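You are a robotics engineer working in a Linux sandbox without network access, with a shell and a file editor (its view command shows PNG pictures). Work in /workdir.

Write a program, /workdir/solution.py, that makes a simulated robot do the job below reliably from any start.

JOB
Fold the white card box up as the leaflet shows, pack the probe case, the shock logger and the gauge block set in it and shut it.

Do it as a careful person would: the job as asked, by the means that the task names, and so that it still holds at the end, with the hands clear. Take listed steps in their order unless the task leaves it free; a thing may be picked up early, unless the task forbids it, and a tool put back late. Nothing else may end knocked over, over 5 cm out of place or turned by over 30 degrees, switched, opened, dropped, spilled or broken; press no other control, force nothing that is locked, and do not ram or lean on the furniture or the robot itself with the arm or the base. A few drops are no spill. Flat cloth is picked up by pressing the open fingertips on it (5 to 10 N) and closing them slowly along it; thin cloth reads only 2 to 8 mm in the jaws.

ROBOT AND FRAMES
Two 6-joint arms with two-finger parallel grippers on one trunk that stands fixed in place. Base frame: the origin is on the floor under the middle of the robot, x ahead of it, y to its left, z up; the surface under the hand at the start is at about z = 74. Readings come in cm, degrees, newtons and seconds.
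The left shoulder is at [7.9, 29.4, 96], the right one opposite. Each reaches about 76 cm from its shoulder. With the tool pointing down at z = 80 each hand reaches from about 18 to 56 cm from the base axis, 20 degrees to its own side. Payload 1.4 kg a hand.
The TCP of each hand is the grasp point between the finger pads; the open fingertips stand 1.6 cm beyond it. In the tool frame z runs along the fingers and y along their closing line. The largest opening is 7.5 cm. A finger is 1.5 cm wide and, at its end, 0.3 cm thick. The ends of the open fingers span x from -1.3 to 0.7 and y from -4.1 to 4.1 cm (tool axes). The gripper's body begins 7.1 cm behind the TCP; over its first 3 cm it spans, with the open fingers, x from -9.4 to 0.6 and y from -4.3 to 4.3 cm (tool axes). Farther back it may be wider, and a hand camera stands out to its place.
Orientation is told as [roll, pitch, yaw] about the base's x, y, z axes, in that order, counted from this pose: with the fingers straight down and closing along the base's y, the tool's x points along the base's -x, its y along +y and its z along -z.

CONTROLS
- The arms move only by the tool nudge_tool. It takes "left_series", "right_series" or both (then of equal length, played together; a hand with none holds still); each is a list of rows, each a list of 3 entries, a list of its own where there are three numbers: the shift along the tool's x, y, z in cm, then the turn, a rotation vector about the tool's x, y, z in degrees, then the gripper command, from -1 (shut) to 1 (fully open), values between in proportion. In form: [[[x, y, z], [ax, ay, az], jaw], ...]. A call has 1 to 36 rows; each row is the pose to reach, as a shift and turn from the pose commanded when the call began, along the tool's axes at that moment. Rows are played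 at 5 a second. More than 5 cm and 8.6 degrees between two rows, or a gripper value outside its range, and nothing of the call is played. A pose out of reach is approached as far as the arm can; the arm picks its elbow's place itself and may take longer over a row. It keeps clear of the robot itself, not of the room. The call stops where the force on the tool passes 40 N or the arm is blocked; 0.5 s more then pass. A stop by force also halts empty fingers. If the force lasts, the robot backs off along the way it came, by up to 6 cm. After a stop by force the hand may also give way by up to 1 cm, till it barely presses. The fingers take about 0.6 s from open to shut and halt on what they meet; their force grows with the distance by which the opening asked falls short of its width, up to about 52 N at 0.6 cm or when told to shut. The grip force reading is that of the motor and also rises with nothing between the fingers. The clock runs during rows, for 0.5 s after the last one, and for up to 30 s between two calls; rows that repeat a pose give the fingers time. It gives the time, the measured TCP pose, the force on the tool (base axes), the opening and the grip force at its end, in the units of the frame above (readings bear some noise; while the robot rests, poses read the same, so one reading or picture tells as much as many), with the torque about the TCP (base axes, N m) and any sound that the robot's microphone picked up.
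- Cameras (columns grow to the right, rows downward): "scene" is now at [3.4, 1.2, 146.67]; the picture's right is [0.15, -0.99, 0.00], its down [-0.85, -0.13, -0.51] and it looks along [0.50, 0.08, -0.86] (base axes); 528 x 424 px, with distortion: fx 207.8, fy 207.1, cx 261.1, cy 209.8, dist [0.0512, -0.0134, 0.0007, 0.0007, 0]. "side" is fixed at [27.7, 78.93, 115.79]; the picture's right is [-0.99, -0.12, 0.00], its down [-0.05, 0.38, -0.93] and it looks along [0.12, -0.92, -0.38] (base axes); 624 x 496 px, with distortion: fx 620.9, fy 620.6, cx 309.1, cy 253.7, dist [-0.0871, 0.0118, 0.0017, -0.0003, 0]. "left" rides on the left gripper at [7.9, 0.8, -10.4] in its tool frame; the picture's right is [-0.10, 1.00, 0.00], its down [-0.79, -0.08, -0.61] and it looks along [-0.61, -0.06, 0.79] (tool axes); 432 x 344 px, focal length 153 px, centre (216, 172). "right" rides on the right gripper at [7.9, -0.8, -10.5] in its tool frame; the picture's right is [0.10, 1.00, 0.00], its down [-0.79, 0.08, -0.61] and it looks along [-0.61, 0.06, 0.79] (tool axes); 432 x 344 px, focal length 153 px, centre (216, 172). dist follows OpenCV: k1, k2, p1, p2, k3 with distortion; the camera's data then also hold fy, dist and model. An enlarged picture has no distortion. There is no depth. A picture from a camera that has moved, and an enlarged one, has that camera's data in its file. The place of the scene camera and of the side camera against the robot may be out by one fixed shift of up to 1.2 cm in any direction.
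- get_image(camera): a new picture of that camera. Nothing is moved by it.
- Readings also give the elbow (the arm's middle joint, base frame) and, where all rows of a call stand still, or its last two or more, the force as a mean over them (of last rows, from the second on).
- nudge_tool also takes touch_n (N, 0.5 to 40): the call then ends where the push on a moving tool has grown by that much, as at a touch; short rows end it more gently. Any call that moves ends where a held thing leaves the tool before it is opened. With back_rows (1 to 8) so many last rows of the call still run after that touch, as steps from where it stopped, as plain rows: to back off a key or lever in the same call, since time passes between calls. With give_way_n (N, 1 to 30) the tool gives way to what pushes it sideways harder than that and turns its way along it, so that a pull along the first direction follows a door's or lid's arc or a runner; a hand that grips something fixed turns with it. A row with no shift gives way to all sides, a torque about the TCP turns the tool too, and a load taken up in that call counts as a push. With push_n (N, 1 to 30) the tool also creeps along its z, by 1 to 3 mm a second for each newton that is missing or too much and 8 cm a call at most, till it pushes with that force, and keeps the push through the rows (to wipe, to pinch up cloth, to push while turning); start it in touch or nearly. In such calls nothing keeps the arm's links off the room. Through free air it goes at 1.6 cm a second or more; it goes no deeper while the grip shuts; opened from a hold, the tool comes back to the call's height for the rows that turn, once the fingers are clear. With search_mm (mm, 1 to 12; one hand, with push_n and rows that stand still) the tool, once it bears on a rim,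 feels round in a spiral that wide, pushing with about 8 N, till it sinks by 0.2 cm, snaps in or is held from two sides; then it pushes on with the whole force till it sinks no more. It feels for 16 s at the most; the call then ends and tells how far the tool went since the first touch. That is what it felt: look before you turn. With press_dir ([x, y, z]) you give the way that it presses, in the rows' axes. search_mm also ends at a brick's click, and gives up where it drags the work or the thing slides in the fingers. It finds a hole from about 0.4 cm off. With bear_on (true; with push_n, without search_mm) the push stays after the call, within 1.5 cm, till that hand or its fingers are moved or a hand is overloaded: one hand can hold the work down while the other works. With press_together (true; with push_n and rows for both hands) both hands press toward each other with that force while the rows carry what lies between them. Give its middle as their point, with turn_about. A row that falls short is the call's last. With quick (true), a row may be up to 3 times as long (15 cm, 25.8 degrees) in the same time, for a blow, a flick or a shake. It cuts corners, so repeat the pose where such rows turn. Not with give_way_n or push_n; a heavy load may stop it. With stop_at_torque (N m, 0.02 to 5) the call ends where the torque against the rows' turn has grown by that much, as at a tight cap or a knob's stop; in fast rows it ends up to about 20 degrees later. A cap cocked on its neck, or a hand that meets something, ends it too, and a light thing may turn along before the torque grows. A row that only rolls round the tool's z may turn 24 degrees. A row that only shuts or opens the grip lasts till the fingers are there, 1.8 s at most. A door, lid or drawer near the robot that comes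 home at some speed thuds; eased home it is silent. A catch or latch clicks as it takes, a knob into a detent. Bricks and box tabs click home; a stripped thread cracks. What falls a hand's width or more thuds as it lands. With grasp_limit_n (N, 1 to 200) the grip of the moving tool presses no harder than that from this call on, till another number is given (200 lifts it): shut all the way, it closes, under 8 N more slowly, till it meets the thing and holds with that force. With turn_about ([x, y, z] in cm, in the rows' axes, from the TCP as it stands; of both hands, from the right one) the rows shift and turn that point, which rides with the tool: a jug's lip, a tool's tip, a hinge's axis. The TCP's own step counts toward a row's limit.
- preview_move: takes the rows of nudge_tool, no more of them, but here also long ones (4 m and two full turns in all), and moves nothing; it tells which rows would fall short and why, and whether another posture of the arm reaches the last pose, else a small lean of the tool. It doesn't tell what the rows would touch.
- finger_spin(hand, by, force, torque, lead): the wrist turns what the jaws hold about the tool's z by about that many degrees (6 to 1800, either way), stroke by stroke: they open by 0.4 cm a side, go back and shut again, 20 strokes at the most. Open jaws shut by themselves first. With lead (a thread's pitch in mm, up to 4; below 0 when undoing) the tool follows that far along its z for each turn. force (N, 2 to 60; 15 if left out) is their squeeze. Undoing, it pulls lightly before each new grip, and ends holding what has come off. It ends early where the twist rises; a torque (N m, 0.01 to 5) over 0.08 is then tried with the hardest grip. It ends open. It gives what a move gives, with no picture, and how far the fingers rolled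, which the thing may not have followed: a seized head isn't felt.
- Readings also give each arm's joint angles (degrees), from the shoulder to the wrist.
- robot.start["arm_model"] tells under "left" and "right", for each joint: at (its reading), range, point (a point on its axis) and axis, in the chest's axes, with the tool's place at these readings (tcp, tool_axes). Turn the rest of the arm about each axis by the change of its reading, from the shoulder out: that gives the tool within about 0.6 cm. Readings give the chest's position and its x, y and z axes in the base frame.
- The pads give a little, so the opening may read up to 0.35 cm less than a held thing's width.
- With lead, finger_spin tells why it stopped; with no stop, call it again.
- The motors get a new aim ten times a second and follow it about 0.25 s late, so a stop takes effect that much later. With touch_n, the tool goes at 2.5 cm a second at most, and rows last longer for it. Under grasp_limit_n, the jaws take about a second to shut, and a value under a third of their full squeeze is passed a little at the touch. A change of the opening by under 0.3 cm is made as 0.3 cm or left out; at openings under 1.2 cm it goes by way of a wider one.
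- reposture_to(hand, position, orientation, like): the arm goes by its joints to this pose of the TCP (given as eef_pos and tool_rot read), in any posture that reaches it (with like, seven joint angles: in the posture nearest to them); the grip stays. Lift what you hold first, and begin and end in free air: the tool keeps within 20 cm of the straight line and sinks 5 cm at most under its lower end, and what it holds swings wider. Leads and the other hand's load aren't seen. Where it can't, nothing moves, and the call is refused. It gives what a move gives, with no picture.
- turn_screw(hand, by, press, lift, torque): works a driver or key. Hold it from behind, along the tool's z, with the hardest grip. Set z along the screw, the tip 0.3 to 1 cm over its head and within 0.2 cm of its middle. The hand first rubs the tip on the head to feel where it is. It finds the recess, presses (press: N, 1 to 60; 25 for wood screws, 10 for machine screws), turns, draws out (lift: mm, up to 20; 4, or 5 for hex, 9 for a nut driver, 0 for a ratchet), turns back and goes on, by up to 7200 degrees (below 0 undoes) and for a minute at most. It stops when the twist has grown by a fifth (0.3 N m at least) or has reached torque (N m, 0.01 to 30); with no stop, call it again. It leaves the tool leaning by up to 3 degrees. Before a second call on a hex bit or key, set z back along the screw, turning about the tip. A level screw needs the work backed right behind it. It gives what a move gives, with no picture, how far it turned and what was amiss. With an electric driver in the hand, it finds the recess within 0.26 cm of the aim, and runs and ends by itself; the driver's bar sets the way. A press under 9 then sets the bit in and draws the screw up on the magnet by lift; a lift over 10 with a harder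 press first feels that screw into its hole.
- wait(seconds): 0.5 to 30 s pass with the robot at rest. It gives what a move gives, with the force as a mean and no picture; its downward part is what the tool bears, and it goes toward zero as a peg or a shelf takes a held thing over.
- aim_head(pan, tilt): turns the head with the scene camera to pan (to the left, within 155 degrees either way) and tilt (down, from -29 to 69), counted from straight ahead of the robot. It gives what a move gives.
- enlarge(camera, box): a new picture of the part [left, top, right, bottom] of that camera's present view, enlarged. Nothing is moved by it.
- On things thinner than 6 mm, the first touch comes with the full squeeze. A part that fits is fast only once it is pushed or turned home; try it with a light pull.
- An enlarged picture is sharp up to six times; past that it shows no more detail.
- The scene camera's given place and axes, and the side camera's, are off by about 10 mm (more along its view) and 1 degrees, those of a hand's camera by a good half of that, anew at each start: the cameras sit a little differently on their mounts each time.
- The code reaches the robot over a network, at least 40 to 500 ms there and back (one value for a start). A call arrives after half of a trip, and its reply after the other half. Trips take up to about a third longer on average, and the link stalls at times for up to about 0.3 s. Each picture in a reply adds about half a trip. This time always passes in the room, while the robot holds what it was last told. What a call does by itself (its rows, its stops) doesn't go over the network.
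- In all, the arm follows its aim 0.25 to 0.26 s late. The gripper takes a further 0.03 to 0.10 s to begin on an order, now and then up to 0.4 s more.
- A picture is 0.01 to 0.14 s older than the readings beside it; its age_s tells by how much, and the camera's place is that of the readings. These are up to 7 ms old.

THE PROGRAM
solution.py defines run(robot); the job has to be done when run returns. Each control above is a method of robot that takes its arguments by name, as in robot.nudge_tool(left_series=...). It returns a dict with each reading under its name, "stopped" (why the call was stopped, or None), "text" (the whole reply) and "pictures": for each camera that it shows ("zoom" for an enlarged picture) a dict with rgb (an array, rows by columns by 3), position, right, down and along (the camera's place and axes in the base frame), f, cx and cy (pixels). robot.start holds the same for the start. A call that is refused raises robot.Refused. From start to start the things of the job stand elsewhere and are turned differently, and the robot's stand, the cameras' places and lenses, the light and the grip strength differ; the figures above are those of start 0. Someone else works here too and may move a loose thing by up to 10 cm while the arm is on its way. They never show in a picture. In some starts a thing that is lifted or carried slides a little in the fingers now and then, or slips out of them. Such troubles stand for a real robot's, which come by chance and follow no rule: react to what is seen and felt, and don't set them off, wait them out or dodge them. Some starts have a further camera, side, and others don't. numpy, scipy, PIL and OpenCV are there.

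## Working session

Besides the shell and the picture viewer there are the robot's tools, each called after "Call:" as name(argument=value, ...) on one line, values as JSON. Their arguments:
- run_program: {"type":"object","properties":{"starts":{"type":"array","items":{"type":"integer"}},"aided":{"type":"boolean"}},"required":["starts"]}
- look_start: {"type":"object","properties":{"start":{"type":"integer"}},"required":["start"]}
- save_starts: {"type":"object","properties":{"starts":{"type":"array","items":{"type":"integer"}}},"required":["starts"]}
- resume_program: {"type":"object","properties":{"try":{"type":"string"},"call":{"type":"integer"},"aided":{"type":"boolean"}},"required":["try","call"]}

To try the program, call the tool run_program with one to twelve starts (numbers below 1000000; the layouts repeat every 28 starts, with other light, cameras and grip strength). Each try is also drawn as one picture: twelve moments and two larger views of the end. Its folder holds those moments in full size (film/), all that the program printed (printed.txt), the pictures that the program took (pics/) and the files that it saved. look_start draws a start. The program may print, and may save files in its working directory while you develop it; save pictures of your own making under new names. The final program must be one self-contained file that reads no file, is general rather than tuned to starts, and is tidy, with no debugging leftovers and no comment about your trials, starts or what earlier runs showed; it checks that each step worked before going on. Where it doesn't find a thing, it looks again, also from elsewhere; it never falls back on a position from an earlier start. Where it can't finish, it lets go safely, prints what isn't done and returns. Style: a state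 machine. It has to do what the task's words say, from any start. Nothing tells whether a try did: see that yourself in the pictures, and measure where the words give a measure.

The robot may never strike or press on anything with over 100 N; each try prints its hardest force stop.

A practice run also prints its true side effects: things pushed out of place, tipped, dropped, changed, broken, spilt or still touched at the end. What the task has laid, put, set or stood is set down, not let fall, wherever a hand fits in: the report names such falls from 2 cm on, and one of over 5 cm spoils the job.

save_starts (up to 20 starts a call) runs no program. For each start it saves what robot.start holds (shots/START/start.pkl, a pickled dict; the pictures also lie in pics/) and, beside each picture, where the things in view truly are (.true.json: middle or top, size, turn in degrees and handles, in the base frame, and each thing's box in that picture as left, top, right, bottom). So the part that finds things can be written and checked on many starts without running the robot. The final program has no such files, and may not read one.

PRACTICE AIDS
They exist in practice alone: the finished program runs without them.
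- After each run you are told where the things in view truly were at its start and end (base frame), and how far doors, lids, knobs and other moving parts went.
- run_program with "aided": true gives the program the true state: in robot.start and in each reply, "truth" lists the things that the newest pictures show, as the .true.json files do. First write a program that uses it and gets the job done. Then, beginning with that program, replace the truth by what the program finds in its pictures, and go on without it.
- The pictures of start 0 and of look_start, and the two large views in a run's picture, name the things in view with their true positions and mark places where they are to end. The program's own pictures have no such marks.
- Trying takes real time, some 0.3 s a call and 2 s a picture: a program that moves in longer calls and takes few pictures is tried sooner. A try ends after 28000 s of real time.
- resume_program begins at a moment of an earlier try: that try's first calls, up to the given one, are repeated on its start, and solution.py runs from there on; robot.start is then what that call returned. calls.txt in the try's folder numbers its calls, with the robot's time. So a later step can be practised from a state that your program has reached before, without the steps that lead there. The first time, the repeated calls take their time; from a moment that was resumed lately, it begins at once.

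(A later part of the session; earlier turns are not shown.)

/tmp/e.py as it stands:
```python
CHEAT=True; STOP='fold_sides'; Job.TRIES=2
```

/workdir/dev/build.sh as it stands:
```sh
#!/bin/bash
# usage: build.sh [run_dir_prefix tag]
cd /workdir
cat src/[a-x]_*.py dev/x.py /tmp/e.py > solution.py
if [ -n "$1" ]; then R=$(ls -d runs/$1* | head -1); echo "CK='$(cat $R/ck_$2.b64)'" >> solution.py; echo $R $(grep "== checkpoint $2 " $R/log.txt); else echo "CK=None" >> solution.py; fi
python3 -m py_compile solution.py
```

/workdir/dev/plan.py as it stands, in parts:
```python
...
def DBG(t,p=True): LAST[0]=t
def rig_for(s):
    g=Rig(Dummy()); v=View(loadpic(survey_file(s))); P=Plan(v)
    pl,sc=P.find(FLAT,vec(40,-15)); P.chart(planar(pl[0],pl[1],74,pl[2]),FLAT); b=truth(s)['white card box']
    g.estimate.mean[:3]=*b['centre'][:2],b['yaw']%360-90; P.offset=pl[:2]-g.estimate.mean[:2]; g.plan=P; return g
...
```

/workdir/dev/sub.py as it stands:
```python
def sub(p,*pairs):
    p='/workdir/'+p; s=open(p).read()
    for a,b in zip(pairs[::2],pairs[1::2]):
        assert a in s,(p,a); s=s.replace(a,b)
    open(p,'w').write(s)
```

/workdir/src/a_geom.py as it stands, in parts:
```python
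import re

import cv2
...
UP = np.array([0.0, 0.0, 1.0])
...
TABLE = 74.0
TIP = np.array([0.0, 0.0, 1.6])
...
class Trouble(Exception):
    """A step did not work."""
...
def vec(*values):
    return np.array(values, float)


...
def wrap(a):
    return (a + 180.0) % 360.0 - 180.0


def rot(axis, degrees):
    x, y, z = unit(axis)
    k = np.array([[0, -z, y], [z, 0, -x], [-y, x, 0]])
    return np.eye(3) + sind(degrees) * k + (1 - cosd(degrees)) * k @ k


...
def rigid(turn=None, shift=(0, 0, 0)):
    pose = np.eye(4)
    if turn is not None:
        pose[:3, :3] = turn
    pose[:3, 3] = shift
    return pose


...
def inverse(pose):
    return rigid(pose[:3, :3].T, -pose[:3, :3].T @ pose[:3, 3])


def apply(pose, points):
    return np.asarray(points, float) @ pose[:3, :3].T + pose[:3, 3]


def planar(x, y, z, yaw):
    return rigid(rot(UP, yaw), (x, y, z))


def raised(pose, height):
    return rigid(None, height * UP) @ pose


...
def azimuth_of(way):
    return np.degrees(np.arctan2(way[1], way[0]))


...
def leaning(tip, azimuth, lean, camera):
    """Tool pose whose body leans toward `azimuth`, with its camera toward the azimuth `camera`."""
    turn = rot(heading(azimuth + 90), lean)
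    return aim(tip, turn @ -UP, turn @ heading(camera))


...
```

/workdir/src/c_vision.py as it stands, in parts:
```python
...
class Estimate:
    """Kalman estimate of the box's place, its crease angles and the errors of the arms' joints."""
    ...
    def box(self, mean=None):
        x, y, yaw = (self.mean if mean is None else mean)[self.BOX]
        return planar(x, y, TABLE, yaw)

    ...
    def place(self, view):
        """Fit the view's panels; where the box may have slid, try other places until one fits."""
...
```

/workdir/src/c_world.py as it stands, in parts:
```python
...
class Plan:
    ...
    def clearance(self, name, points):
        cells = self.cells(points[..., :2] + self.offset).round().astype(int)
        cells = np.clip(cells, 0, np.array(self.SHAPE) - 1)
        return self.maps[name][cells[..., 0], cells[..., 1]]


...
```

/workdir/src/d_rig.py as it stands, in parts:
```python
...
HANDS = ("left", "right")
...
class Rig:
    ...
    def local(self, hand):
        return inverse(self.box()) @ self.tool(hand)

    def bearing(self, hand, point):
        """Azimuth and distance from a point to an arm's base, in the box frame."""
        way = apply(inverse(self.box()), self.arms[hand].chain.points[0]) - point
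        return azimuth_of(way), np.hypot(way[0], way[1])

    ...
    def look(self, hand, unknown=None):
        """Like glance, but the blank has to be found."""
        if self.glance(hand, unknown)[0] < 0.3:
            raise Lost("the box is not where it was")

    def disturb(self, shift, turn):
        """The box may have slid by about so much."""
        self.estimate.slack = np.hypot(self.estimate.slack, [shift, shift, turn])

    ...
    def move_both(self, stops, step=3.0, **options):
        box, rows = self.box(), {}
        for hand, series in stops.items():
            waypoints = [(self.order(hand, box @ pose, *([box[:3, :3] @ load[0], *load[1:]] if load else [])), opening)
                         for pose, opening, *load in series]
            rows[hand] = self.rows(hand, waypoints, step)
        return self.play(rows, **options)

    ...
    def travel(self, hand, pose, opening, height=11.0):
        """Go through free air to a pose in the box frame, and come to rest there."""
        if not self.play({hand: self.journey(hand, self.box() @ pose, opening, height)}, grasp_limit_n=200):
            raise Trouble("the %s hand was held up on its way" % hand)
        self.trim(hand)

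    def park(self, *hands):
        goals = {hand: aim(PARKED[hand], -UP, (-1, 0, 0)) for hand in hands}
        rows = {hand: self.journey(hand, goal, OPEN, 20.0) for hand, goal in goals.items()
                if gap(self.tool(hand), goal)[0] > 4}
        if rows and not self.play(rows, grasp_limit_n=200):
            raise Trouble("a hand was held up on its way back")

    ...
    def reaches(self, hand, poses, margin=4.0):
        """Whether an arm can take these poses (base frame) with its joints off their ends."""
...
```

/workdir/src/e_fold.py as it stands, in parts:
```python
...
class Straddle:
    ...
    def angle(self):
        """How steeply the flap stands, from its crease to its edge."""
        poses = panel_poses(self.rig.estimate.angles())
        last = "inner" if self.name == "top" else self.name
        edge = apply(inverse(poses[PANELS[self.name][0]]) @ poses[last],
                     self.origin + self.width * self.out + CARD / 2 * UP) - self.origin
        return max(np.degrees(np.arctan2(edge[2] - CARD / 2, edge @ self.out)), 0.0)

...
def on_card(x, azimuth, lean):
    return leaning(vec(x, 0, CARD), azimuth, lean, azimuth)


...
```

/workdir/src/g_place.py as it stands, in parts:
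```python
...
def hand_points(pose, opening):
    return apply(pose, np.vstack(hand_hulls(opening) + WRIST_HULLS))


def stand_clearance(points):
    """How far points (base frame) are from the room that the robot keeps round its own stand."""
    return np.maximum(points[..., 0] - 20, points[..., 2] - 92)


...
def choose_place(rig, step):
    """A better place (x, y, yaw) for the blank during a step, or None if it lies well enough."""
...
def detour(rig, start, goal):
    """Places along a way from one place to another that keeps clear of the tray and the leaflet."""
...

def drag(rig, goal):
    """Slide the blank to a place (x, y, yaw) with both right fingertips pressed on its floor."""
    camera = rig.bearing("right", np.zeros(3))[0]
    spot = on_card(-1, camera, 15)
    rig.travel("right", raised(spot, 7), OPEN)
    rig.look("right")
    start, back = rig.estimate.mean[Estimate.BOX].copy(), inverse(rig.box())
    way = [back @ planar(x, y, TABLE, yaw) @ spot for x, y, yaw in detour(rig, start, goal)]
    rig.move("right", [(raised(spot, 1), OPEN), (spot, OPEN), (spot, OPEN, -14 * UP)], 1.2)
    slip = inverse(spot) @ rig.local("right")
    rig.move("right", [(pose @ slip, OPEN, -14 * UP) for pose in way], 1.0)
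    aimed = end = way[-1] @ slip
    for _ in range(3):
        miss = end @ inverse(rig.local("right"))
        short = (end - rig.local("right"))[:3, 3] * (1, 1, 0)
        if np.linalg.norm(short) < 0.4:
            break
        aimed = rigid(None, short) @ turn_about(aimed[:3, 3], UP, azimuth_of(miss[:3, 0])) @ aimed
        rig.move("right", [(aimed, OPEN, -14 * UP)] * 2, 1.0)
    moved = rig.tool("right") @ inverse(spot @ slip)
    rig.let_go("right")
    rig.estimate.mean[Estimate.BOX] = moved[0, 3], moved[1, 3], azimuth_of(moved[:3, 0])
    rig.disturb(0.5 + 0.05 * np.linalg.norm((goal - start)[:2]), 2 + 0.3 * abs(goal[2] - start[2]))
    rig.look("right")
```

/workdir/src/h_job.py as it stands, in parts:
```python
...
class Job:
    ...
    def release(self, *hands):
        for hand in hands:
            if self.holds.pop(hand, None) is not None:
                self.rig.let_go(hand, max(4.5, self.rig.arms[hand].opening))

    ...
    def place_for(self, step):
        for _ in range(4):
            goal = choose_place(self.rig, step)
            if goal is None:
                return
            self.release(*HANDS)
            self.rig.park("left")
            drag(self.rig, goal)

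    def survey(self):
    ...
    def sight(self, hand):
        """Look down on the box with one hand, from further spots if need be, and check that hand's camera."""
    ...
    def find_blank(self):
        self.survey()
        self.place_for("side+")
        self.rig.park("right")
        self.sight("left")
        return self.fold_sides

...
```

```bash
cd /workdir; cat dev/plan.py dev/sv.py; python3 - <<'E'
import re
s=open('/workdir/src/g_place.py').read()
i=s.index('def drag(')
s=s[:i]+'''def pressing(rig, hand, places, spots):
    """A pose on the card's middle line at which a hand can stay while the blank goes through some places."""
    for x, turn, lean in itertools.product(spots, (0, 40, -40, 80, -80, 120, -120), (15, 33)):
        pose = on_card(x, rig.bearing(hand, vec(x, 0, 0))[0] + turn, lean)
        poses = [planar(*place[:2], TABLE, place[2]) @ raised(pose, lift) for place in places for lift in (7, 0)]
        points = np.vstack([hand_points(each, 5) for each in poses])
        if (stand_clearance(points).min() > 0 and rig.reaches(hand, poses)
                and (rig.plan.clearance("tall", points) + 0.45 * (points[:, 2] - TABLE)).min() > 0):
            return pose
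    return None


def drag(rig, goal):
    """Slide the blank toward a place (x, y, yaw) under the fingertips. It takes both hands to turn it."""
    start = rig.estimate.mean[Estimate.BOX].copy()
    places = [start, (start + goal) / 2, goal]
    spots = {"right": pressing(rig, "right", places, (-21, -17, -25)),
             "left": pressing(rig, "left", places, (1, 16) if rig.angle("top") < 5 else (1,))}
    if abs(goal[2] - start[2]) < 3 or any(pose is None for pose in spots.values()):
        goal = np.r_[goal[:2], start[2]]
        spots = {"right": pressing(rig, "right", [start, goal], (-1, -21))}
        if spots["right"] is None:
            raise Trouble("the box lies out of reach")
        rig.park("left")
    for hand, pose in spots.items():
        rig.travel(hand, raised(pose, 7), 5)
        rig.look(hand)
    press = -12 * UP
    rig.move_both({hand: [(raised(pose, 1), 5), (pose, 5), (pose, 5, press)] for hand, pose in spots.items()}, 1.2)
    back = inverse(rig.box())
    touch = {hand: apply(rig.local(hand), TIP) for hand in spots}
    way = [np.eye(4)] + [back @ planar(x, y, TABLE, yaw) for x, y, yaw in detour(rig, start, goal)]

    def sliding(hand, last, place):
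        pull = apply(place, touch[hand]) - apply(last, touch[hand])
        return place @ spots[hand], 5, press + 4 * pull / max(np.linalg.norm(pull), 0.3)

    stops = {hand: [sliding(hand, *pair) for pair in zip(way, way[1:])] for hand in spots}
    for _ in range(3):
        whole = rig.move_both(stops, 1.0)
        short = {hand: (apply(way[-1], touch[hand]) - apply(rig.local(hand), TIP)) * (1, 1, 0) for hand in spots}
        DBG("dragged %s" % short, False)
        if not whole or max(np.linalg.norm(each) for each in short.values()) < 0.6:
            break
        stops = {hand: [(rigid(None, short[hand]) @ series[-1][0], *series[-1][1:])] * 2 for hand, series in stops.items()}
    first, last = (np.array(points) for points in (list(touch.values()), [apply(rig.local(hand), TIP) for hand in spots]))
    turn = wrap(azimuth_of(last[0] - last[-1]) - azimuth_of(first[0] - first[-1]))
    centre = apply(rig.box(), last.mean(axis=0) - rot(UP, turn) @ first.mean(axis=0))
    poses = {hand: rig.local(hand) for hand in spots}
    rig.move_both({hand: [(pose, 5)] * 2 + [(raised(pose, 7), 5)] for hand, pose in poses.items()}, 2.0)
    rig.estimate.mean[Estimate.BOX] = centre[0], centre[1], start[2] + turn
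    rig.disturb(0.5 + 0.05 * np.linalg.norm((goal - start)[:2]), 2 + 0.15 * abs(turn))
    for hand in list(spots)[::-1]:
        rig.look(hand)
'''
open('/workdir/src/g_place.py','w').write(s)
s=open('/workdir/src/a_geom.py').read().replace('import re\n','import itertools\nimport re\n',1)
open('/workdir/src/a_geom.py','w').write(s)
E
python3 - <<'E'
exec(open('/workdir/dev/sub.py').read())
sub('src/h_job.py','''            self.release(*HANDS)
            self.rig.park("left")
            drag(self.rig, goal)
''','''            self.release(*HANDS)
            drag(self.rig, goal)
''','''        self.place_for("side+")
        self.rig.park("right")
        self.sight("left")
        return''','''        self.rig.park("right")
        self.sight("left")
        return''')
E
```

```text
import glob,pickle,zlib,base64,json,time
exec(open('/workdir/dev/sv.py').read().split("if __name__")[0])
for f in sorted(glob.glob('/workdir/src/[d-x]_*.py')): exec(open(f).read())
np.set_printoptions(precision=1,suppress=True,linewidth=200)
class Dummy:
    start=pickle.load(open('/workdir/shots/0/start.pkl','rb'))
LAST=['']
def DBG(t,p=True): LAST[0]=t
def rig_for(s):
    g=Rig(Dummy()); v=View(loadpic(survey_file(s))); P=Plan(v)
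    pl,sc=P.find(FLAT,vec(40,-15)); P.chart(planar(pl[0],pl[1],74,pl[2]),FLAT); b=truth(s)['white card box']
    g.estimate.mean[:3]=*b['centre'][:2],b['yaw']%360-90; P.offset=pl[:2]-g.estimate.mean[:2]; g.plan=P; return g
AFTER={'side+':{'side+':86},'side-':{'side-':86},'front ear+':{'front ear+':90},'front ear-':{'front ear-':90},'top':{'top':24},'front':{'front':90,'top':85,'inner':94},'back ear+':{'back ear+':88},'back ear-':{'back ear-':88},'wing+':{'wing+':90},'wing-':{'wing-':90},'flap':{'flap':70},'lid':{}}
if __name__=='__main__':
  for s in map(int,sys.argv[1:]):
    g=rig_for(s); out=[]; t0=time.time()
    for step,after in AFTER.items():
        goal=choose_place(g,step)
        if goal is not None: g.estimate.mean[:3]=goal
        poses,_=demands(g,step); cr=crowding(g,g.estimate.mean[None,:3],card_points(g.estimate.angles()),np.vstack([hand_points(p,o) for _,p,o in poses]),0)[0]
        ok=all(g.reaches(h,[g.box()@p],2) for h,p,_ in poses)
        out.append('%s%s%s%s'%(step[:2]+step[-1],'' if goal is None else '(%d %d %d)'%tuple(goal),'!%.1f'%cr if cr>0 else '','' if ok else ' IK'))
        for n,a in after.items(): g.estimate.expect(n,a,1)
    print(s,' '.join(out),'%.0fs'%(time.time()-t0))
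import sys,json,pickle,glob,time,os
for f in ('a_geom','b_blank','c_vision','c_world'): exec(open('/workdir/src/%s.py'%f).read())


np.set_printoptions(precision=2,suppress=True,linewidth=200)
def loadpic(f):
    d=json.load(open(f+'.json')); d['rgb']=cv2.imread(f+'.png')[...,::-1]
    if 'dist' in d:
        K=np.array([[d['f'],0,d['cx']-.5],[0,d.get('fy',d['f']),d['cy']-.5],[0,0,1]]); K2=K.copy(); K2[1,1]=d['f']
        d['rgb']=cv2.undistort(np.ascontiguousarray(d['rgb']),K,np.array(d['dist']),None,K2)
    return d
def truth(s):
    T={}
    for f in glob.glob('/workdir/shots/%d/pics/*.true.json'%s):
        d=json.load(open(f)); d=d if isinstance(d,list) else d.get('things') or list(d.values())[0]
        for t in d: T[t['name']]=t
    return T
def survey_file(s):
    f=sorted(glob.glob('/workdir/runs/08[12]_start%d/pics/004_zoom.png'%s))
    return f[-1][:-4] if f else '/workdir/shots/%d/pics/000_scene'%s
FLAT={n:0.0 for n in HINGES}
def paint(P):
    im=P.rgb[...,::-1].copy()
    im[P.maps['tray']<=0]*=(1,.4,.4); im[P.maps['tall']<=0]*=(.4,.4,1); im[P.maps['edge']<=0]*=.4
    return np.ascontiguousarray(im.astype(np.uint8))
if __name__=='__main__':
    ims=[]
    for s in range(28):
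        v=View(loadpic(survey_file(s))); t0=time.time(); P=Plan(v)
        pl,sc=P.find(FLAT,vec(40,-15)); box=planar(pl[0],pl[1],74,pl[2]); P.chart(box,FLAT)
        b=truth(s)['white card box']
        print(s,'zoom' in survey_file(s),'%.2f'%sc,(pl-[*b['centre'][:2],b['yaw']%360-90]).round(1),'%.2fs'%(time.time()-t0))
        im=paint(P)
        for o in P.shadow(box,FLAT): cv2.polylines(im,[np.round(o[:,::-1]).astype(np.int32)],True,(0,160,0),1)
        im=np.ascontiguousarray(im[::-1,::-1][20:190,20:320]); cv2.putText(im,str(s),(3,14),0,.5,(0,255,255),1); ims.append(im)
    ims+=[ims[0]*0]*2
    cv2.imwrite('/tmp/a.png',np.vstack([np.hstack(ims[i:i+6]) for i in range(0,30,6)]))
```

```bash
cd /workdir; cat > /tmp/t.py <<'E'
exec(open('/workdir/dev/plan.py').read().split("if __name__=='__main__':\n  for s")[0])
for s in map(int,sys.argv[1:]):
    g=rig_for(s); t0=time.time()
    spot=vec(8,0,12); az,d=g.bearing('left',spot); ok=g.reaches('left',[g.box()@leaning(spot,az,np.clip(3*(d-40),0,45),az)],0)
    goal=choose_place(g,'side+'); start=g.estimate.mean[:3]
    o=''
    if goal is not None:
        pl=[start,(start+goal)/2,goal]
        for h,xs in (('right',(-21,-17,-25)),('left',(1,16)),('right',(-1,-21))):
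            p=pressing(g,h,pl if len(xs)==3 or h=='left' else [start,np.r_[goal[:2],start[2]]],xs)
            o+=' %s:%s'%(h[0],None if p is None else '%d az%d l%d'%(round(apply(p,TIP)[0]),azimuth_of(p[:3,0]),round(np.degrees(np.arccos(-p[2,2])))))
    print(s,ok,start.round(),goal,o,'%.1fs'%(time.time()-t0))
E
(python3 /tmp/t.py $(seq 0 13) > /tmp/o1 &  python3 /tmp/t.py $(seq 14 27) > /tmp/o2; wait); cat /tmp/o1 /tmp/o2
```

```text
0 True [ 39. -14.  90.] None  0.4s
1 True [ 38. -17.  95.] [ 38. -12.  90.]  r:-21 az72 l15 l:1 az29 l33 r:-1 az106 l15 0.3s
2 True [ 43. -18.  73.] [ 40. -19.  81.]  r:-21 az92 l15 l:1 az55 l33 r:-1 az124 l15 0.3s
3 True [ 41. -16. 101.] [ 40. -13.  87.]  r:-21 az69 l15 l:1 az26 l33 r:-1 az98 l15 0.3s
4 True [33. -4. 69.] [ 38. -12.  87.]  r:None l:1 az60 l15 r:-1 az154 l15 0.4s
5 True [ 45. -16.  68.] [ 40. -14.  87.]  r:-21 az102 l15 l:1 az63 l33 r:-1 az131 l15 0.3s
6 True [ 34. -15.  94.] [ 40. -16.  84.]  r:-21 az74 l15 l:1 az28 l33 r:-1 az111 l15 0.3s
7 True [ 47.  -5. 105.] [ 39. -13.  87.]  r:-21 az80 l15 l:1 az34 l15 r:-1 az105 l15 0.3s
8 True [ 51. -22.  79.] [ 43. -22.  75.]  r:-21 az83 l15 l:16 az63 l33 r:-1 az109 l15 0.8s
9 True [ 42. -12.  73.] [ 40. -11.  90.]  r:-21 az103 l15 l:1 az58 l15 r:-1 az133 l15 0.3s
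10 True [ 42. -13. 103.] [ 39. -12.  90.]  r:-21 az71 l15 l:1 az26 l33 r:-1 az100 l15 0.3s
11 True [ 37. -20. 100.] [ 39. -19.  81.]  r:-21 az63 l15 l:1 az22 l33 r:-1 az96 l15 0.4s
12 True [40. -7. 75.] [ 39. -15.  84.]  r:-21 az110 l15 l:1 az58 l33 r:-1 az138 l15 0.4s
13 True [ 40. -15. 101.] [ 39. -12.  90.]  r:-21 az70 l15 l:1 az26 l33 r:-1 az100 l15 0.3s
14 True [ 38. -20. 105.] [ 40. -16.  84.]  r:-21 az59 l15 l:1 az18 l33 r:-1 az90 l15 0.4s
15 True [ 43. -14.  79.] [ 40. -11.  90.]  r:-21 az93 l15 l:1 az51 l33 r:-1 az123 l15 0.3s
16 True [ 32. -23.  96.] [ 39. -17.  81.]  r:-21 az58 l15 l:1 az20 l33 r:-1 az137 l15 0.3s
17 True [ 44. -19.  79.] None  0.3s
18 True [ 42. -14. 120.] [ 40. -11.  90.]  r:-21 az57 l15 l:1 az8 l33 r:-1 az82 l15 0.4s
19 True [ 34. -22. 108.] [ 40. -18.  84.]  r:-21 az52 l15 l:1 az10 l33 r:-1 az85 l15 0.3s
20 True [ 41. -16. 100.] [ 40. -11.  90.]  r:-21 az70 l15 l:1 az27 l33 r:-1 az101 l15 0.3s
21 True [ 37. -19.  59.] [ 41. -16.  84.]  r:-21 az23 l15 l:1 az64 l33 r:-1 az139 l15 0.3s
22 True [ 39. -16.  58.] [ 42. -16.  84.]  r:-21 az-166 l15 l:1 az68 l33 r:-1 az144 l15 0.4s
23 True [ 46. -13.  60.] [ 40. -16.  84.]  r:-21 az117 l15 l:1 az74 l33 r:-1 az141 l15 0.3s
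24 True [ 36. -13.  66.] [ 38. -10.  66.]  r:-21 az-171 l15 l:1 az59 l15 r:-1 az143 l15 0.3s
25 True [43. -5. 71.] [ 40. -11.  90.]  r:-21 az118 l15 l:1 az66 l15 r:-1 az141 l15 0.3s
26 True [ 49. -10. 103.] [ 40. -11.  90.]  r:-21 az76 l15 l:1 az34 l33 r:-1 az101 l15 0.3s
27 True [ 38. -16.  52.] [ 40. -15.  87.]  r:-17 az50 l15 l:1 az73 l33 r:-1 az151 l15 0.3s
```

```bash
cd /workdir; echo "CHEAT=True; STOP=None; Job.TRIES=2; PICS=True" > /tmp/e.py; dev/build.sh
```

```text
(no output)
```

Call:
run_program(starts=[27,18,0,16], aided=true)

```text
start 27: the program ran to its end; ended at 570 s after 325 calls; force stops 0; side effects: cal box is still touched; picture: runs/083_start27/film.png
truly, at the start (base frame, cm): white card box middle [37.6, -15.8, 74.1], turned 142.0 degrees; probe case middle [49.1, 17.9, 75.4], turned -1.0 degrees; white card box inside top [37.5, -15.9, 74.3], turned 142.0 degrees; shock logger middle [49.3, 10.2, 75.4], turned 6.0 degrees; gauge block set middle [48.9, 25.6, 75.3], turned 4.0 degrees; white card box right side middle [28.5, -8.6, 74.1], turned to 0.0 degrees (shut 90.0, open 0.0); white card box right back ear middle [21.9, -16.9, 74.1], turned to 0.0 degrees (shut 90.0, open 0.0); white card box right front ear middle [35.1, -0.1, 74.1], turned to -0.0 degrees (shut 90.0, open 0.0); white card box back wall middle [31.0, -24.1, 74.1], turned to -0.0 degrees (shut 90.0, open 0.0); white card box front wall middle [44.2, -7.4, 74.1], turned to -0.0 degrees (shut 90.0, open 0.0); white card box wall top middle [45.9, -5.2, 74.1], turned to -0.0 degrees (shut 90.0, open 0.0); white card box inner wall middle [47.6, -3.1, 74.1], turned to -0.0 degrees (shut 90.0, open 0.0); white card box left side middle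 [46.7, -23.0, 74.1], turned to 0.0 degrees (shut 90.0, open 0.0); white card box right lid wing middle [16.2, -25.7, 74.1], turned to 0.0 degrees (shut 90.0, open 0.0); white card box lid middle [24.7, -32.0, 74.1], turned to -0.0 degrees (shut 90.0, open 0.0); white card box left back ear middle [40.1, -31.3, 74.1], turned to 0.0 degrees (shut 90.0, open 0.0)
truly, at the end (base frame, cm): white card box middle [40.0, -15.8, 74.1], turned 164.0 degrees; probe case middle [49.1, 17.9, 75.4], turned -1.0 degrees; white card box inside top [39.9, -16.0, 74.3], turned 164.0 degrees; shock logger middle [49.3, 10.2, 75.4], turned 6.0 degrees; gauge block set middle [48.9, 25.6, 75.3], turned 4.0 degrees; white card box back wall middle [37.0, -26.0, 74.1], turned to 0.2 degrees (shut 90.0, open 0.0); white card box right front ear middle [35.9, -6.4, 76.9], turned to 88.7 degrees (shut 90.0, open 0.0); white card box right side middle [30.9, -13.2, 76.6], turned to 83.9 degrees (shut 90.0, open 0.0); white card box front wall middle [42.9, -5.6, 74.2], turned to 0.2 degrees (shut 90.0, open 0.0); white card box right back ear middle [27.4, -23.1, 76.5], turned to -13.8 degrees (shut 90.0, open 0.0); white card box left back ear middle [47.0, -28.6, 76.6], turned to -24.1 degrees (shut 90.0, open 0.0); white card box left side middle [48.8, -18.4, 76.6], turned to 90.5 degrees (shut 90.0, open 0.0); white card box wall top middle [43.7, -2.9, 74.2], turned to -0.2 degrees (shut 90.0, open 0.0); white card box lid middle [34.2, -35.7, 74.2], turned to -0.1 degrees (shut 90.0, open 0.0); white card box inner wall middle [44.5, -0.3, 74.2], turned to 0.1 degrees (shut 90.0, open 0.0); white card box left front ear middle [52.8, -8.6, 76.6], turned to -23.8 degrees (shut 90.0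, open 0.0)
truly, parts that move: white card box right side turns from 90 (shut) to 0 (open) degrees: 0 at the start, 0 to 149.1 on the way, 83.9 at the end; white card box right back ear turns from 90 (shut) to 0 (open) degrees: 0 at the start, -31.1 to 0.3 on the way, -13.8 at the end; white card box right front ear turns from 90 (shut) to 0 (open) degrees: -0 at the start, -30.6 to 149.5 on the way, 88.7 at the end; white card box back wall turns from 90 (shut) to 0 (open) degrees: -0 at the start, -0 to 0.2 on the way, 0.2 at the end; white card box front wall turns from 90 (shut) to 0 (open) degrees: -0 at the start, -0.4 to 0.4 on the way, 0.2 at the end; white card box wall top turns from 90 (shut) to 0 (open) degrees: -0 at the start, -0.3 to 0.3 on the way, -0.2 at the end; white card box inner wall turns from 90 (shut) to 0 (open) degrees: -0 at the start, -0 to 0.5 on the way, 0.1 at the end; white card box left side turns from 90 (shut) to 0 (open) degrees: 0 at the start, 0 to 154 on the way, 90.5 at the end
Not done from this step on: fold front ears (the left hand cannot reach [56. -7. 83.]).

start 18: the program ran to its end; ended at 772 s after 387 calls; force stops 0; side effects: none; picture: runs/083_start18/film.png
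truly, at the start (base frame, cm): white card box middle [41.5, -14.2, 74.1], turned -150.0 degrees; probe case middle [47.4, 23.0, 75.4], turned -100.0 degrees; white card box inside top [41.5, -14.3, 74.3], turned -150.0 degrees; shock logger middle [39.8, 23.9, 75.4], turned -93.0 degrees; gauge block set middle [55.1, 22.0, 75.3], turned -95.0 degrees; white card box right front ear middle [26.1, -10.6, 74.1], turned to -0.0 degrees (shut 90.0, open 0.0); white card box right side middle [31.4, -19.9, 74.1], turned to 0.0 degrees (shut 90.0, open 0.0); white card box front wall middle [36.2, -4.9, 74.1], turned to -0.0 degrees (shut 90.0, open 0.0); white card box wall top middle [34.8, -2.5, 74.1], turned to -0.0 degrees (shut 90.0, open 0.0); white card box inner wall middle [33.4, -0.1, 74.1], turned to 0.0 degrees (shut 90.0, open 0.0); white card box right back ear middle [36.7, -29.1, 74.1], turned to 0.0 degrees (shut 90.0, open 0.0); white card box back wall middle [46.7, -23.4, 74.1], turned to -0.0 degrees (shut 90.0, open 0.0); white card box left front ear middle [46.2, 0.9, 74.1], turned to -0.0 degrees (shut 90.0, open 0.0); white card box left side middle [51.5, -8.4, 74.1], turned to 0.0 degrees (shut 90.0, open 0.0); white card box left back ear middle [56.8, -17.6, 74.1], turned to 0.0 degrees (shut 90.0, open 0.0); white card box right lid wing middle [42.7, -37.7, 74.1], turned to 0.0 degrees (shut 90.0, open 0.0)
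truly, at the end (base frame, cm): white card box middle [39.0, -12.2, 74.2], turned -179.0 degrees; probe case middle [47.4, 23.0, 75.4], turned -100.0 degrees; white card box inside top [39.0, -12.4, 74.3], turned -179.0 degrees; shock logger middle [39.8, 23.9, 75.4], turned -93.0 degrees; gauge block set middle [55.1, 22.0, 75.3], turned -95.0 degrees; white card box right front ear middle [32.4, -4.3, 76.8], turned to 85.2 degrees (shut 90.0, open 0.0); white card box right side middle [29.6, -12.4, 76.6], turned to 85.3 degrees (shut 90.0, open 0.0); white card box left front ear middle [45.1, -4.2, 76.6], turned to 88.8 degrees (shut 90.0, open 0.0); white card box left side middle [48.1, -12.1, 76.6], turned to 89.8 degrees (shut 90.0, open 0.0); white card box front wall middle [38.8, -1.6, 74.2], turned to 0.1 degrees (shut 90.0, open 0.0); white card box back wall middle [39.2, -22.9, 74.2], turned to -0.0 degrees (shut 90.0, open 0.0); white card box wall top middle [38.7, 1.2, 74.3], turned to 23.9 degrees (shut 90.0, open 0.0); white card box right back ear middle [29.1, -22.9, 76.5], turned to -14.3 degrees (shut 90.0, open 0.0); white card box left back ear middle [49.8, -22.2, 76.6], turned to -32.5 degrees (shut 90.0, open 0.0); white card box inner wall middle [38.7, 3.6, 75.5], turned to 3.3 degrees (shut 90.0, open 0.0); white card box lid middle [39.4, -33.0, 74.1], turned to 0.0 degrees (shut 90.0, open 0.0)
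truly, parts that move: white card box right front ear turns from 90 (shut) to 0 (open) degrees: -0 at the start, -31.1 to 144.2 on the way, 85.2 at the end; white card box right side turns from 90 (shut) to 0 (open) degrees: 0 at the start, 0 to 149.2 on the way, 85.3 at the end; white card box front wall turns from 90 (shut) to 0 (open) degrees: -0 at the start, -0.2 to 0.2 on the way, 0.1 at the end; white card box wall top turns from 90 (shut) to 0 (open) degrees: -0 at the start, -0.3 to 52.4 on the way, 23.9 at the end; white card box inner wall turns from 90 (shut) to 0 (open) degrees: 0 at the start, -0.1 to 15.4 on the way, 3.3 at the end; white card box right back ear turns from 90 (shut) to 0 (open) degrees: 0 at the start, -31.6 to 0.3 on the way, -14.3 at the end; white card box back wall turns from 90 (shut) to 0 (open) degrees: -0 at the start, -0 to 0.2 on the way, -0 at the end; white card box left front ear turns from 90 (shut) to 0 (open) degrees: -0 at the start, -57.3 to 149.9 on the way, 88.8 at the end
Not done from this step on: raise front wall (the right hand was held up on its way).

start 0: the program ran to its end; ended at 504 s after 216 calls; force stops 0; side effects: cal box is still touched; picture: runs/083_start0/film.png
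truly, at the start (base frame, cm): white card box middle [39.1, -13.5, 74.1], turned 180.0 degrees; probe case middle [40.9, 23.1, 75.4], turned -91.0 degrees; white card box inside top [39.1, -13.7, 74.3], turned 180.0 degrees; shock logger middle [33.2, 22.9, 75.4], turned -84.0 degrees; gauge block set middle [48.6, 23.4, 75.3], turned -86.0 degrees; white card box right front ear middle [27.6, -2.6, 74.1], turned to -0.0 degrees (shut 90.0, open 0.0); white card box right side middle [27.5, -13.4, 74.1], turned to 0.0 degrees (shut 90.0, open 0.0); white card box front wall middle [39.2, -2.9, 74.1], turned to -0.0 degrees (shut 90.0, open 0.0); white card box wall top middle [39.2, -0.1, 74.1], turned to -0.0 degrees (shut 90.0, open 0.0); goods tray middle [40.9, 23.1, 74.5], turned -88.0 degrees; white card box inner wall middle [39.2, 2.7, 74.1], turned to 0.0 degrees (shut 90.0, open 0.0); white card box right back ear middle [27.4, -24.0, 74.1], turned to 0.0 degrees (shut 90.0, open 0.0); white card box back wall middle [39.0, -24.1, 74.1], turned to -0.0 degrees (shut 90.0, open 0.0); white card box left front ear middle [50.8, -2.8, 74.1], turned to -0.0 degrees (shut 90.0, open 0.0); white card box left side middle [50.7, -13.6, 74.1], turned to 0.0 degrees (shut 90.0, open 0.0); white card box right lid wing middle [28.3, -34.4, 74.1], turned to 0.0 degrees (shut 90.0, open 0.0)
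truly, at the end (base frame, cm): white card box middle [39.4, -12.8, 74.1], turned -180.0 degrees; probe case middle [40.9, 23.1, 75.4], turned -91.0 degrees; white card box inside top [39.4, -13.0, 74.3], turned -180.0 degrees; shock logger middle [33.2, 22.9, 75.4], turned -84.0 degrees; gauge block set middle [48.6, 23.4, 75.3], turned -86.0 degrees; white card box back wall middle [39.4, -23.4, 74.1], turned to 0.1 degrees (shut 90.0, open 0.0); white card box right back ear middle [29.4, -23.3, 76.5], turned to -14.2 degrees (shut 90.0, open 0.0); white card box left back ear middle [49.6, -23.2, 76.5], turned to -20.2 degrees (shut 90.0, open 0.0); white card box left side middle [48.6, -12.8, 76.6], turned to 87.2 degrees (shut 90.0, open 0.0); white card box right side middle [30.1, -12.8, 76.6], turned to 86.5 degrees (shut 90.0, open 0.0); white card box inner wall middle [39.4, -1.2, 80.8], turned to 1.4 degrees (shut 90.0, open 0.0); white card box wall top middle [39.4, -1.2, 78.0], turned to 42.8 degrees (shut 90.0, open 0.0); white card box lid middle [39.4, -33.5, 74.2], turned to -0.1 degrees (shut 90.0, open 0.0); white card box front wall middle [39.4, -2.9, 75.9], turned to 46.0 degrees (shut 90.0, open 0.0); white card box left front ear middle [45.7, -4.9, 76.7], turned to 89.1 degrees (shut 90.0, open 0.0); white card box right front ear middle [33.0, -4.9, 76.8], turned to 88.7 degrees (shut 90.0, open 0.0)
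truly, parts that move: white card box right front ear turns from 90 (shut) to 0 (open) degrees: -0 at the start, -30.9 to 148.7 on the way, 88.7 at the end; white card box right side turns from 90 (shut) to 0 (open) degrees: 0 at the start, 0 to 149.1 on the way, 86.5 at the end; white card box front wall turns from 90 (shut) to 0 (open) degrees: -0 at the start, -0.2 to 85.3 on the way, 46 at the end; white card box wall top turns from 90 (shut) to 0 (open) degrees: -0 at the start, -0.4 to 78.1 on the way, 42.8 at the end; white card box inner wall turns from 90 (shut) to 0 (open) degrees: 0 at the start, -1.3 to 14.7 on the way, 1.4 at the end; white card box right back ear turns from 90 (shut) to 0 (open) degrees: 0 at the start, -31.4 to 0.1 on the way, -14.2 at the end; white card box back wall turns from 90 (shut) to 0 (open) degrees: -0 at the start, -0.1 to 0.2 on the way, 0.1 at the end; white card box left front ear turns from 90 (shut) to 0 (open) degrees: -0 at the start, -40.5 to 149.7 on the way, 89.1 at the end
Not done from this step on: raise front wall (the box is not where it was).

start 16: the program ran to its end; ended at 611 s after 284 calls; force stops 1, the hardest at 40 N; side effects: none; picture: runs/083_start16/film.png
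truly, at the start (base frame, cm): white card box middle [32.5, -22.8, 74.1], turned -174.0 degrees; probe case middle [31.3, 12.7, 75.4], turned -97.0 degrees; white card box inside top [32.6, -23.0, 74.3], turned -174.0 degrees; shock logger middle [23.6, 13.2, 75.4], turned -90.0 degrees; gauge block set middle [39.0, 12.2, 75.3], turned -92.0 degrees; white card box front wall middle [31.5, -12.2, 74.1], turned to -0.0 degrees (shut 90.0, open 0.0); white card box wall top middle [31.2, -9.4, 74.1], turned to -0.0 degrees (shut 90.0, open 0.0); white card box left side middle [44.1, -21.7, 74.1], turned to 0.0 degrees (shut 90.0, open 0.0); goods tray middle [31.3, 12.7, 74.5], turned -94.0 degrees; white card box left front ear middle [43.0, -11.0, 74.1], turned to -0.0 degrees (shut 90.0, open 0.0); white card box inner wall middle [31.0, -6.7, 74.1], turned to 0.0 degrees (shut 90.0, open 0.0); white card box right side middle [21.0, -23.9, 74.1], turned to 0.0 degrees (shut 90.0, open 0.0); white card box back wall middle [33.6, -33.4, 74.1], turned to -0.0 degrees (shut 90.0, open 0.0); white card box right front ear middle [19.9, -13.2, 74.1], turned to -0.0 degrees (shut 90.0, open 0.0); white card box left back ear middle [45.1, -32.2, 74.1], turned to 0.0 degrees (shut 90.0, open 0.0); white card box right back ear middle [22.0, -34.4, 74.1], turned to 0.0 degrees (shut 90.0, open 0.0)
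truly, at the end (base frame, cm): white card box middle [36.9, -18.3, 74.1], turned 173.0 degrees; probe case middle [31.3, 12.7, 75.4], turned -97.0 degrees; white card box inside top [36.9, -18.5, 74.3], turned 173.0 degrees; shock logger middle [23.6, 13.2, 75.4], turned -90.0 degrees; gauge block set middle [39.0, 12.2, 75.3], turned -92.0 degrees; white card box inner wall middle [38.0, -9.2, 80.1], turned to 33.9 degrees (shut 90.0, open 0.0); white card box left front ear middle [44.0, -11.2, 76.6], turned to 87.4 degrees (shut 90.0, open 0.0); white card box left side middle [46.0, -19.4, 76.6], turned to 90.2 degrees (shut 90.0, open 0.0); white card box wall top middle [38.3, -7.2, 78.3], turned to 56.8 degrees (shut 90.0, open 0.0); white card box front wall middle [38.1, -8.7, 76.1], turned to 50.8 degrees (shut 90.0, open 0.0); white card box right front ear middle [31.6, -9.7, 76.7], turned to 89.0 degrees (shut 90.0, open 0.0); white card box right side middle [27.7, -17.2, 76.6], turned to 88.1 degrees (shut 90.0, open 0.0); white card box left back ear middle [45.8, -29.8, 76.6], turned to -23.8 degrees (shut 90.0, open 0.0); white card box back wall middle [35.6, -28.8, 74.2], turned to 0.0 degrees (shut 90.0, open 0.0); white card box right back ear middle [25.8, -27.5, 76.6], turned to -12.0 degrees (shut 90.0, open 0.0); leaflet middle [63.8, -24.5, 87.3], turned -105.0 degrees
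truly, parts that move: white card box front wall turns from 90 (shut) to 0 (open) degrees: -0 at the start, -0.2 to 90.6 on the way, 50.8 at the end; white card box wall top turns from 90 (shut) to 0 (open) degrees: -0 at the start, -0.3 to 97.7 on the way, 56.8 at the end; white card box left side turns from 90 (shut) to 0 (open) degrees: 0 at the start, 0 to 153.6 on the way, 90.2 at the end; white card box left front ear turns from 90 (shut) to 0 (open) degrees: -0 at the start, -46.9 to 145.2 on the way, 87.4 at the end; white card box inner wall turns from 90 (shut) to 0 (open) degrees: 0 at the start, -0.7 to 64 on the way, 33.9 at the end; white card box right side turns from 90 (shut) to 0 (open) degrees: 0 at the start, 0 to 148.2 on the way, 88.1 at the end; white card box back wall turns from 90 (shut) to 0 (open) degrees: -0 at the start, -0.1 to 0.2 on the way, 0 at the end; white card box right front ear turns from 90 (shut) to 0 (open) degrees: -0 at the start, -27.8 to 150.6 on the way, 89 at the end
Not done from this step on: roll inner wall (the inner wall does not go over).
```

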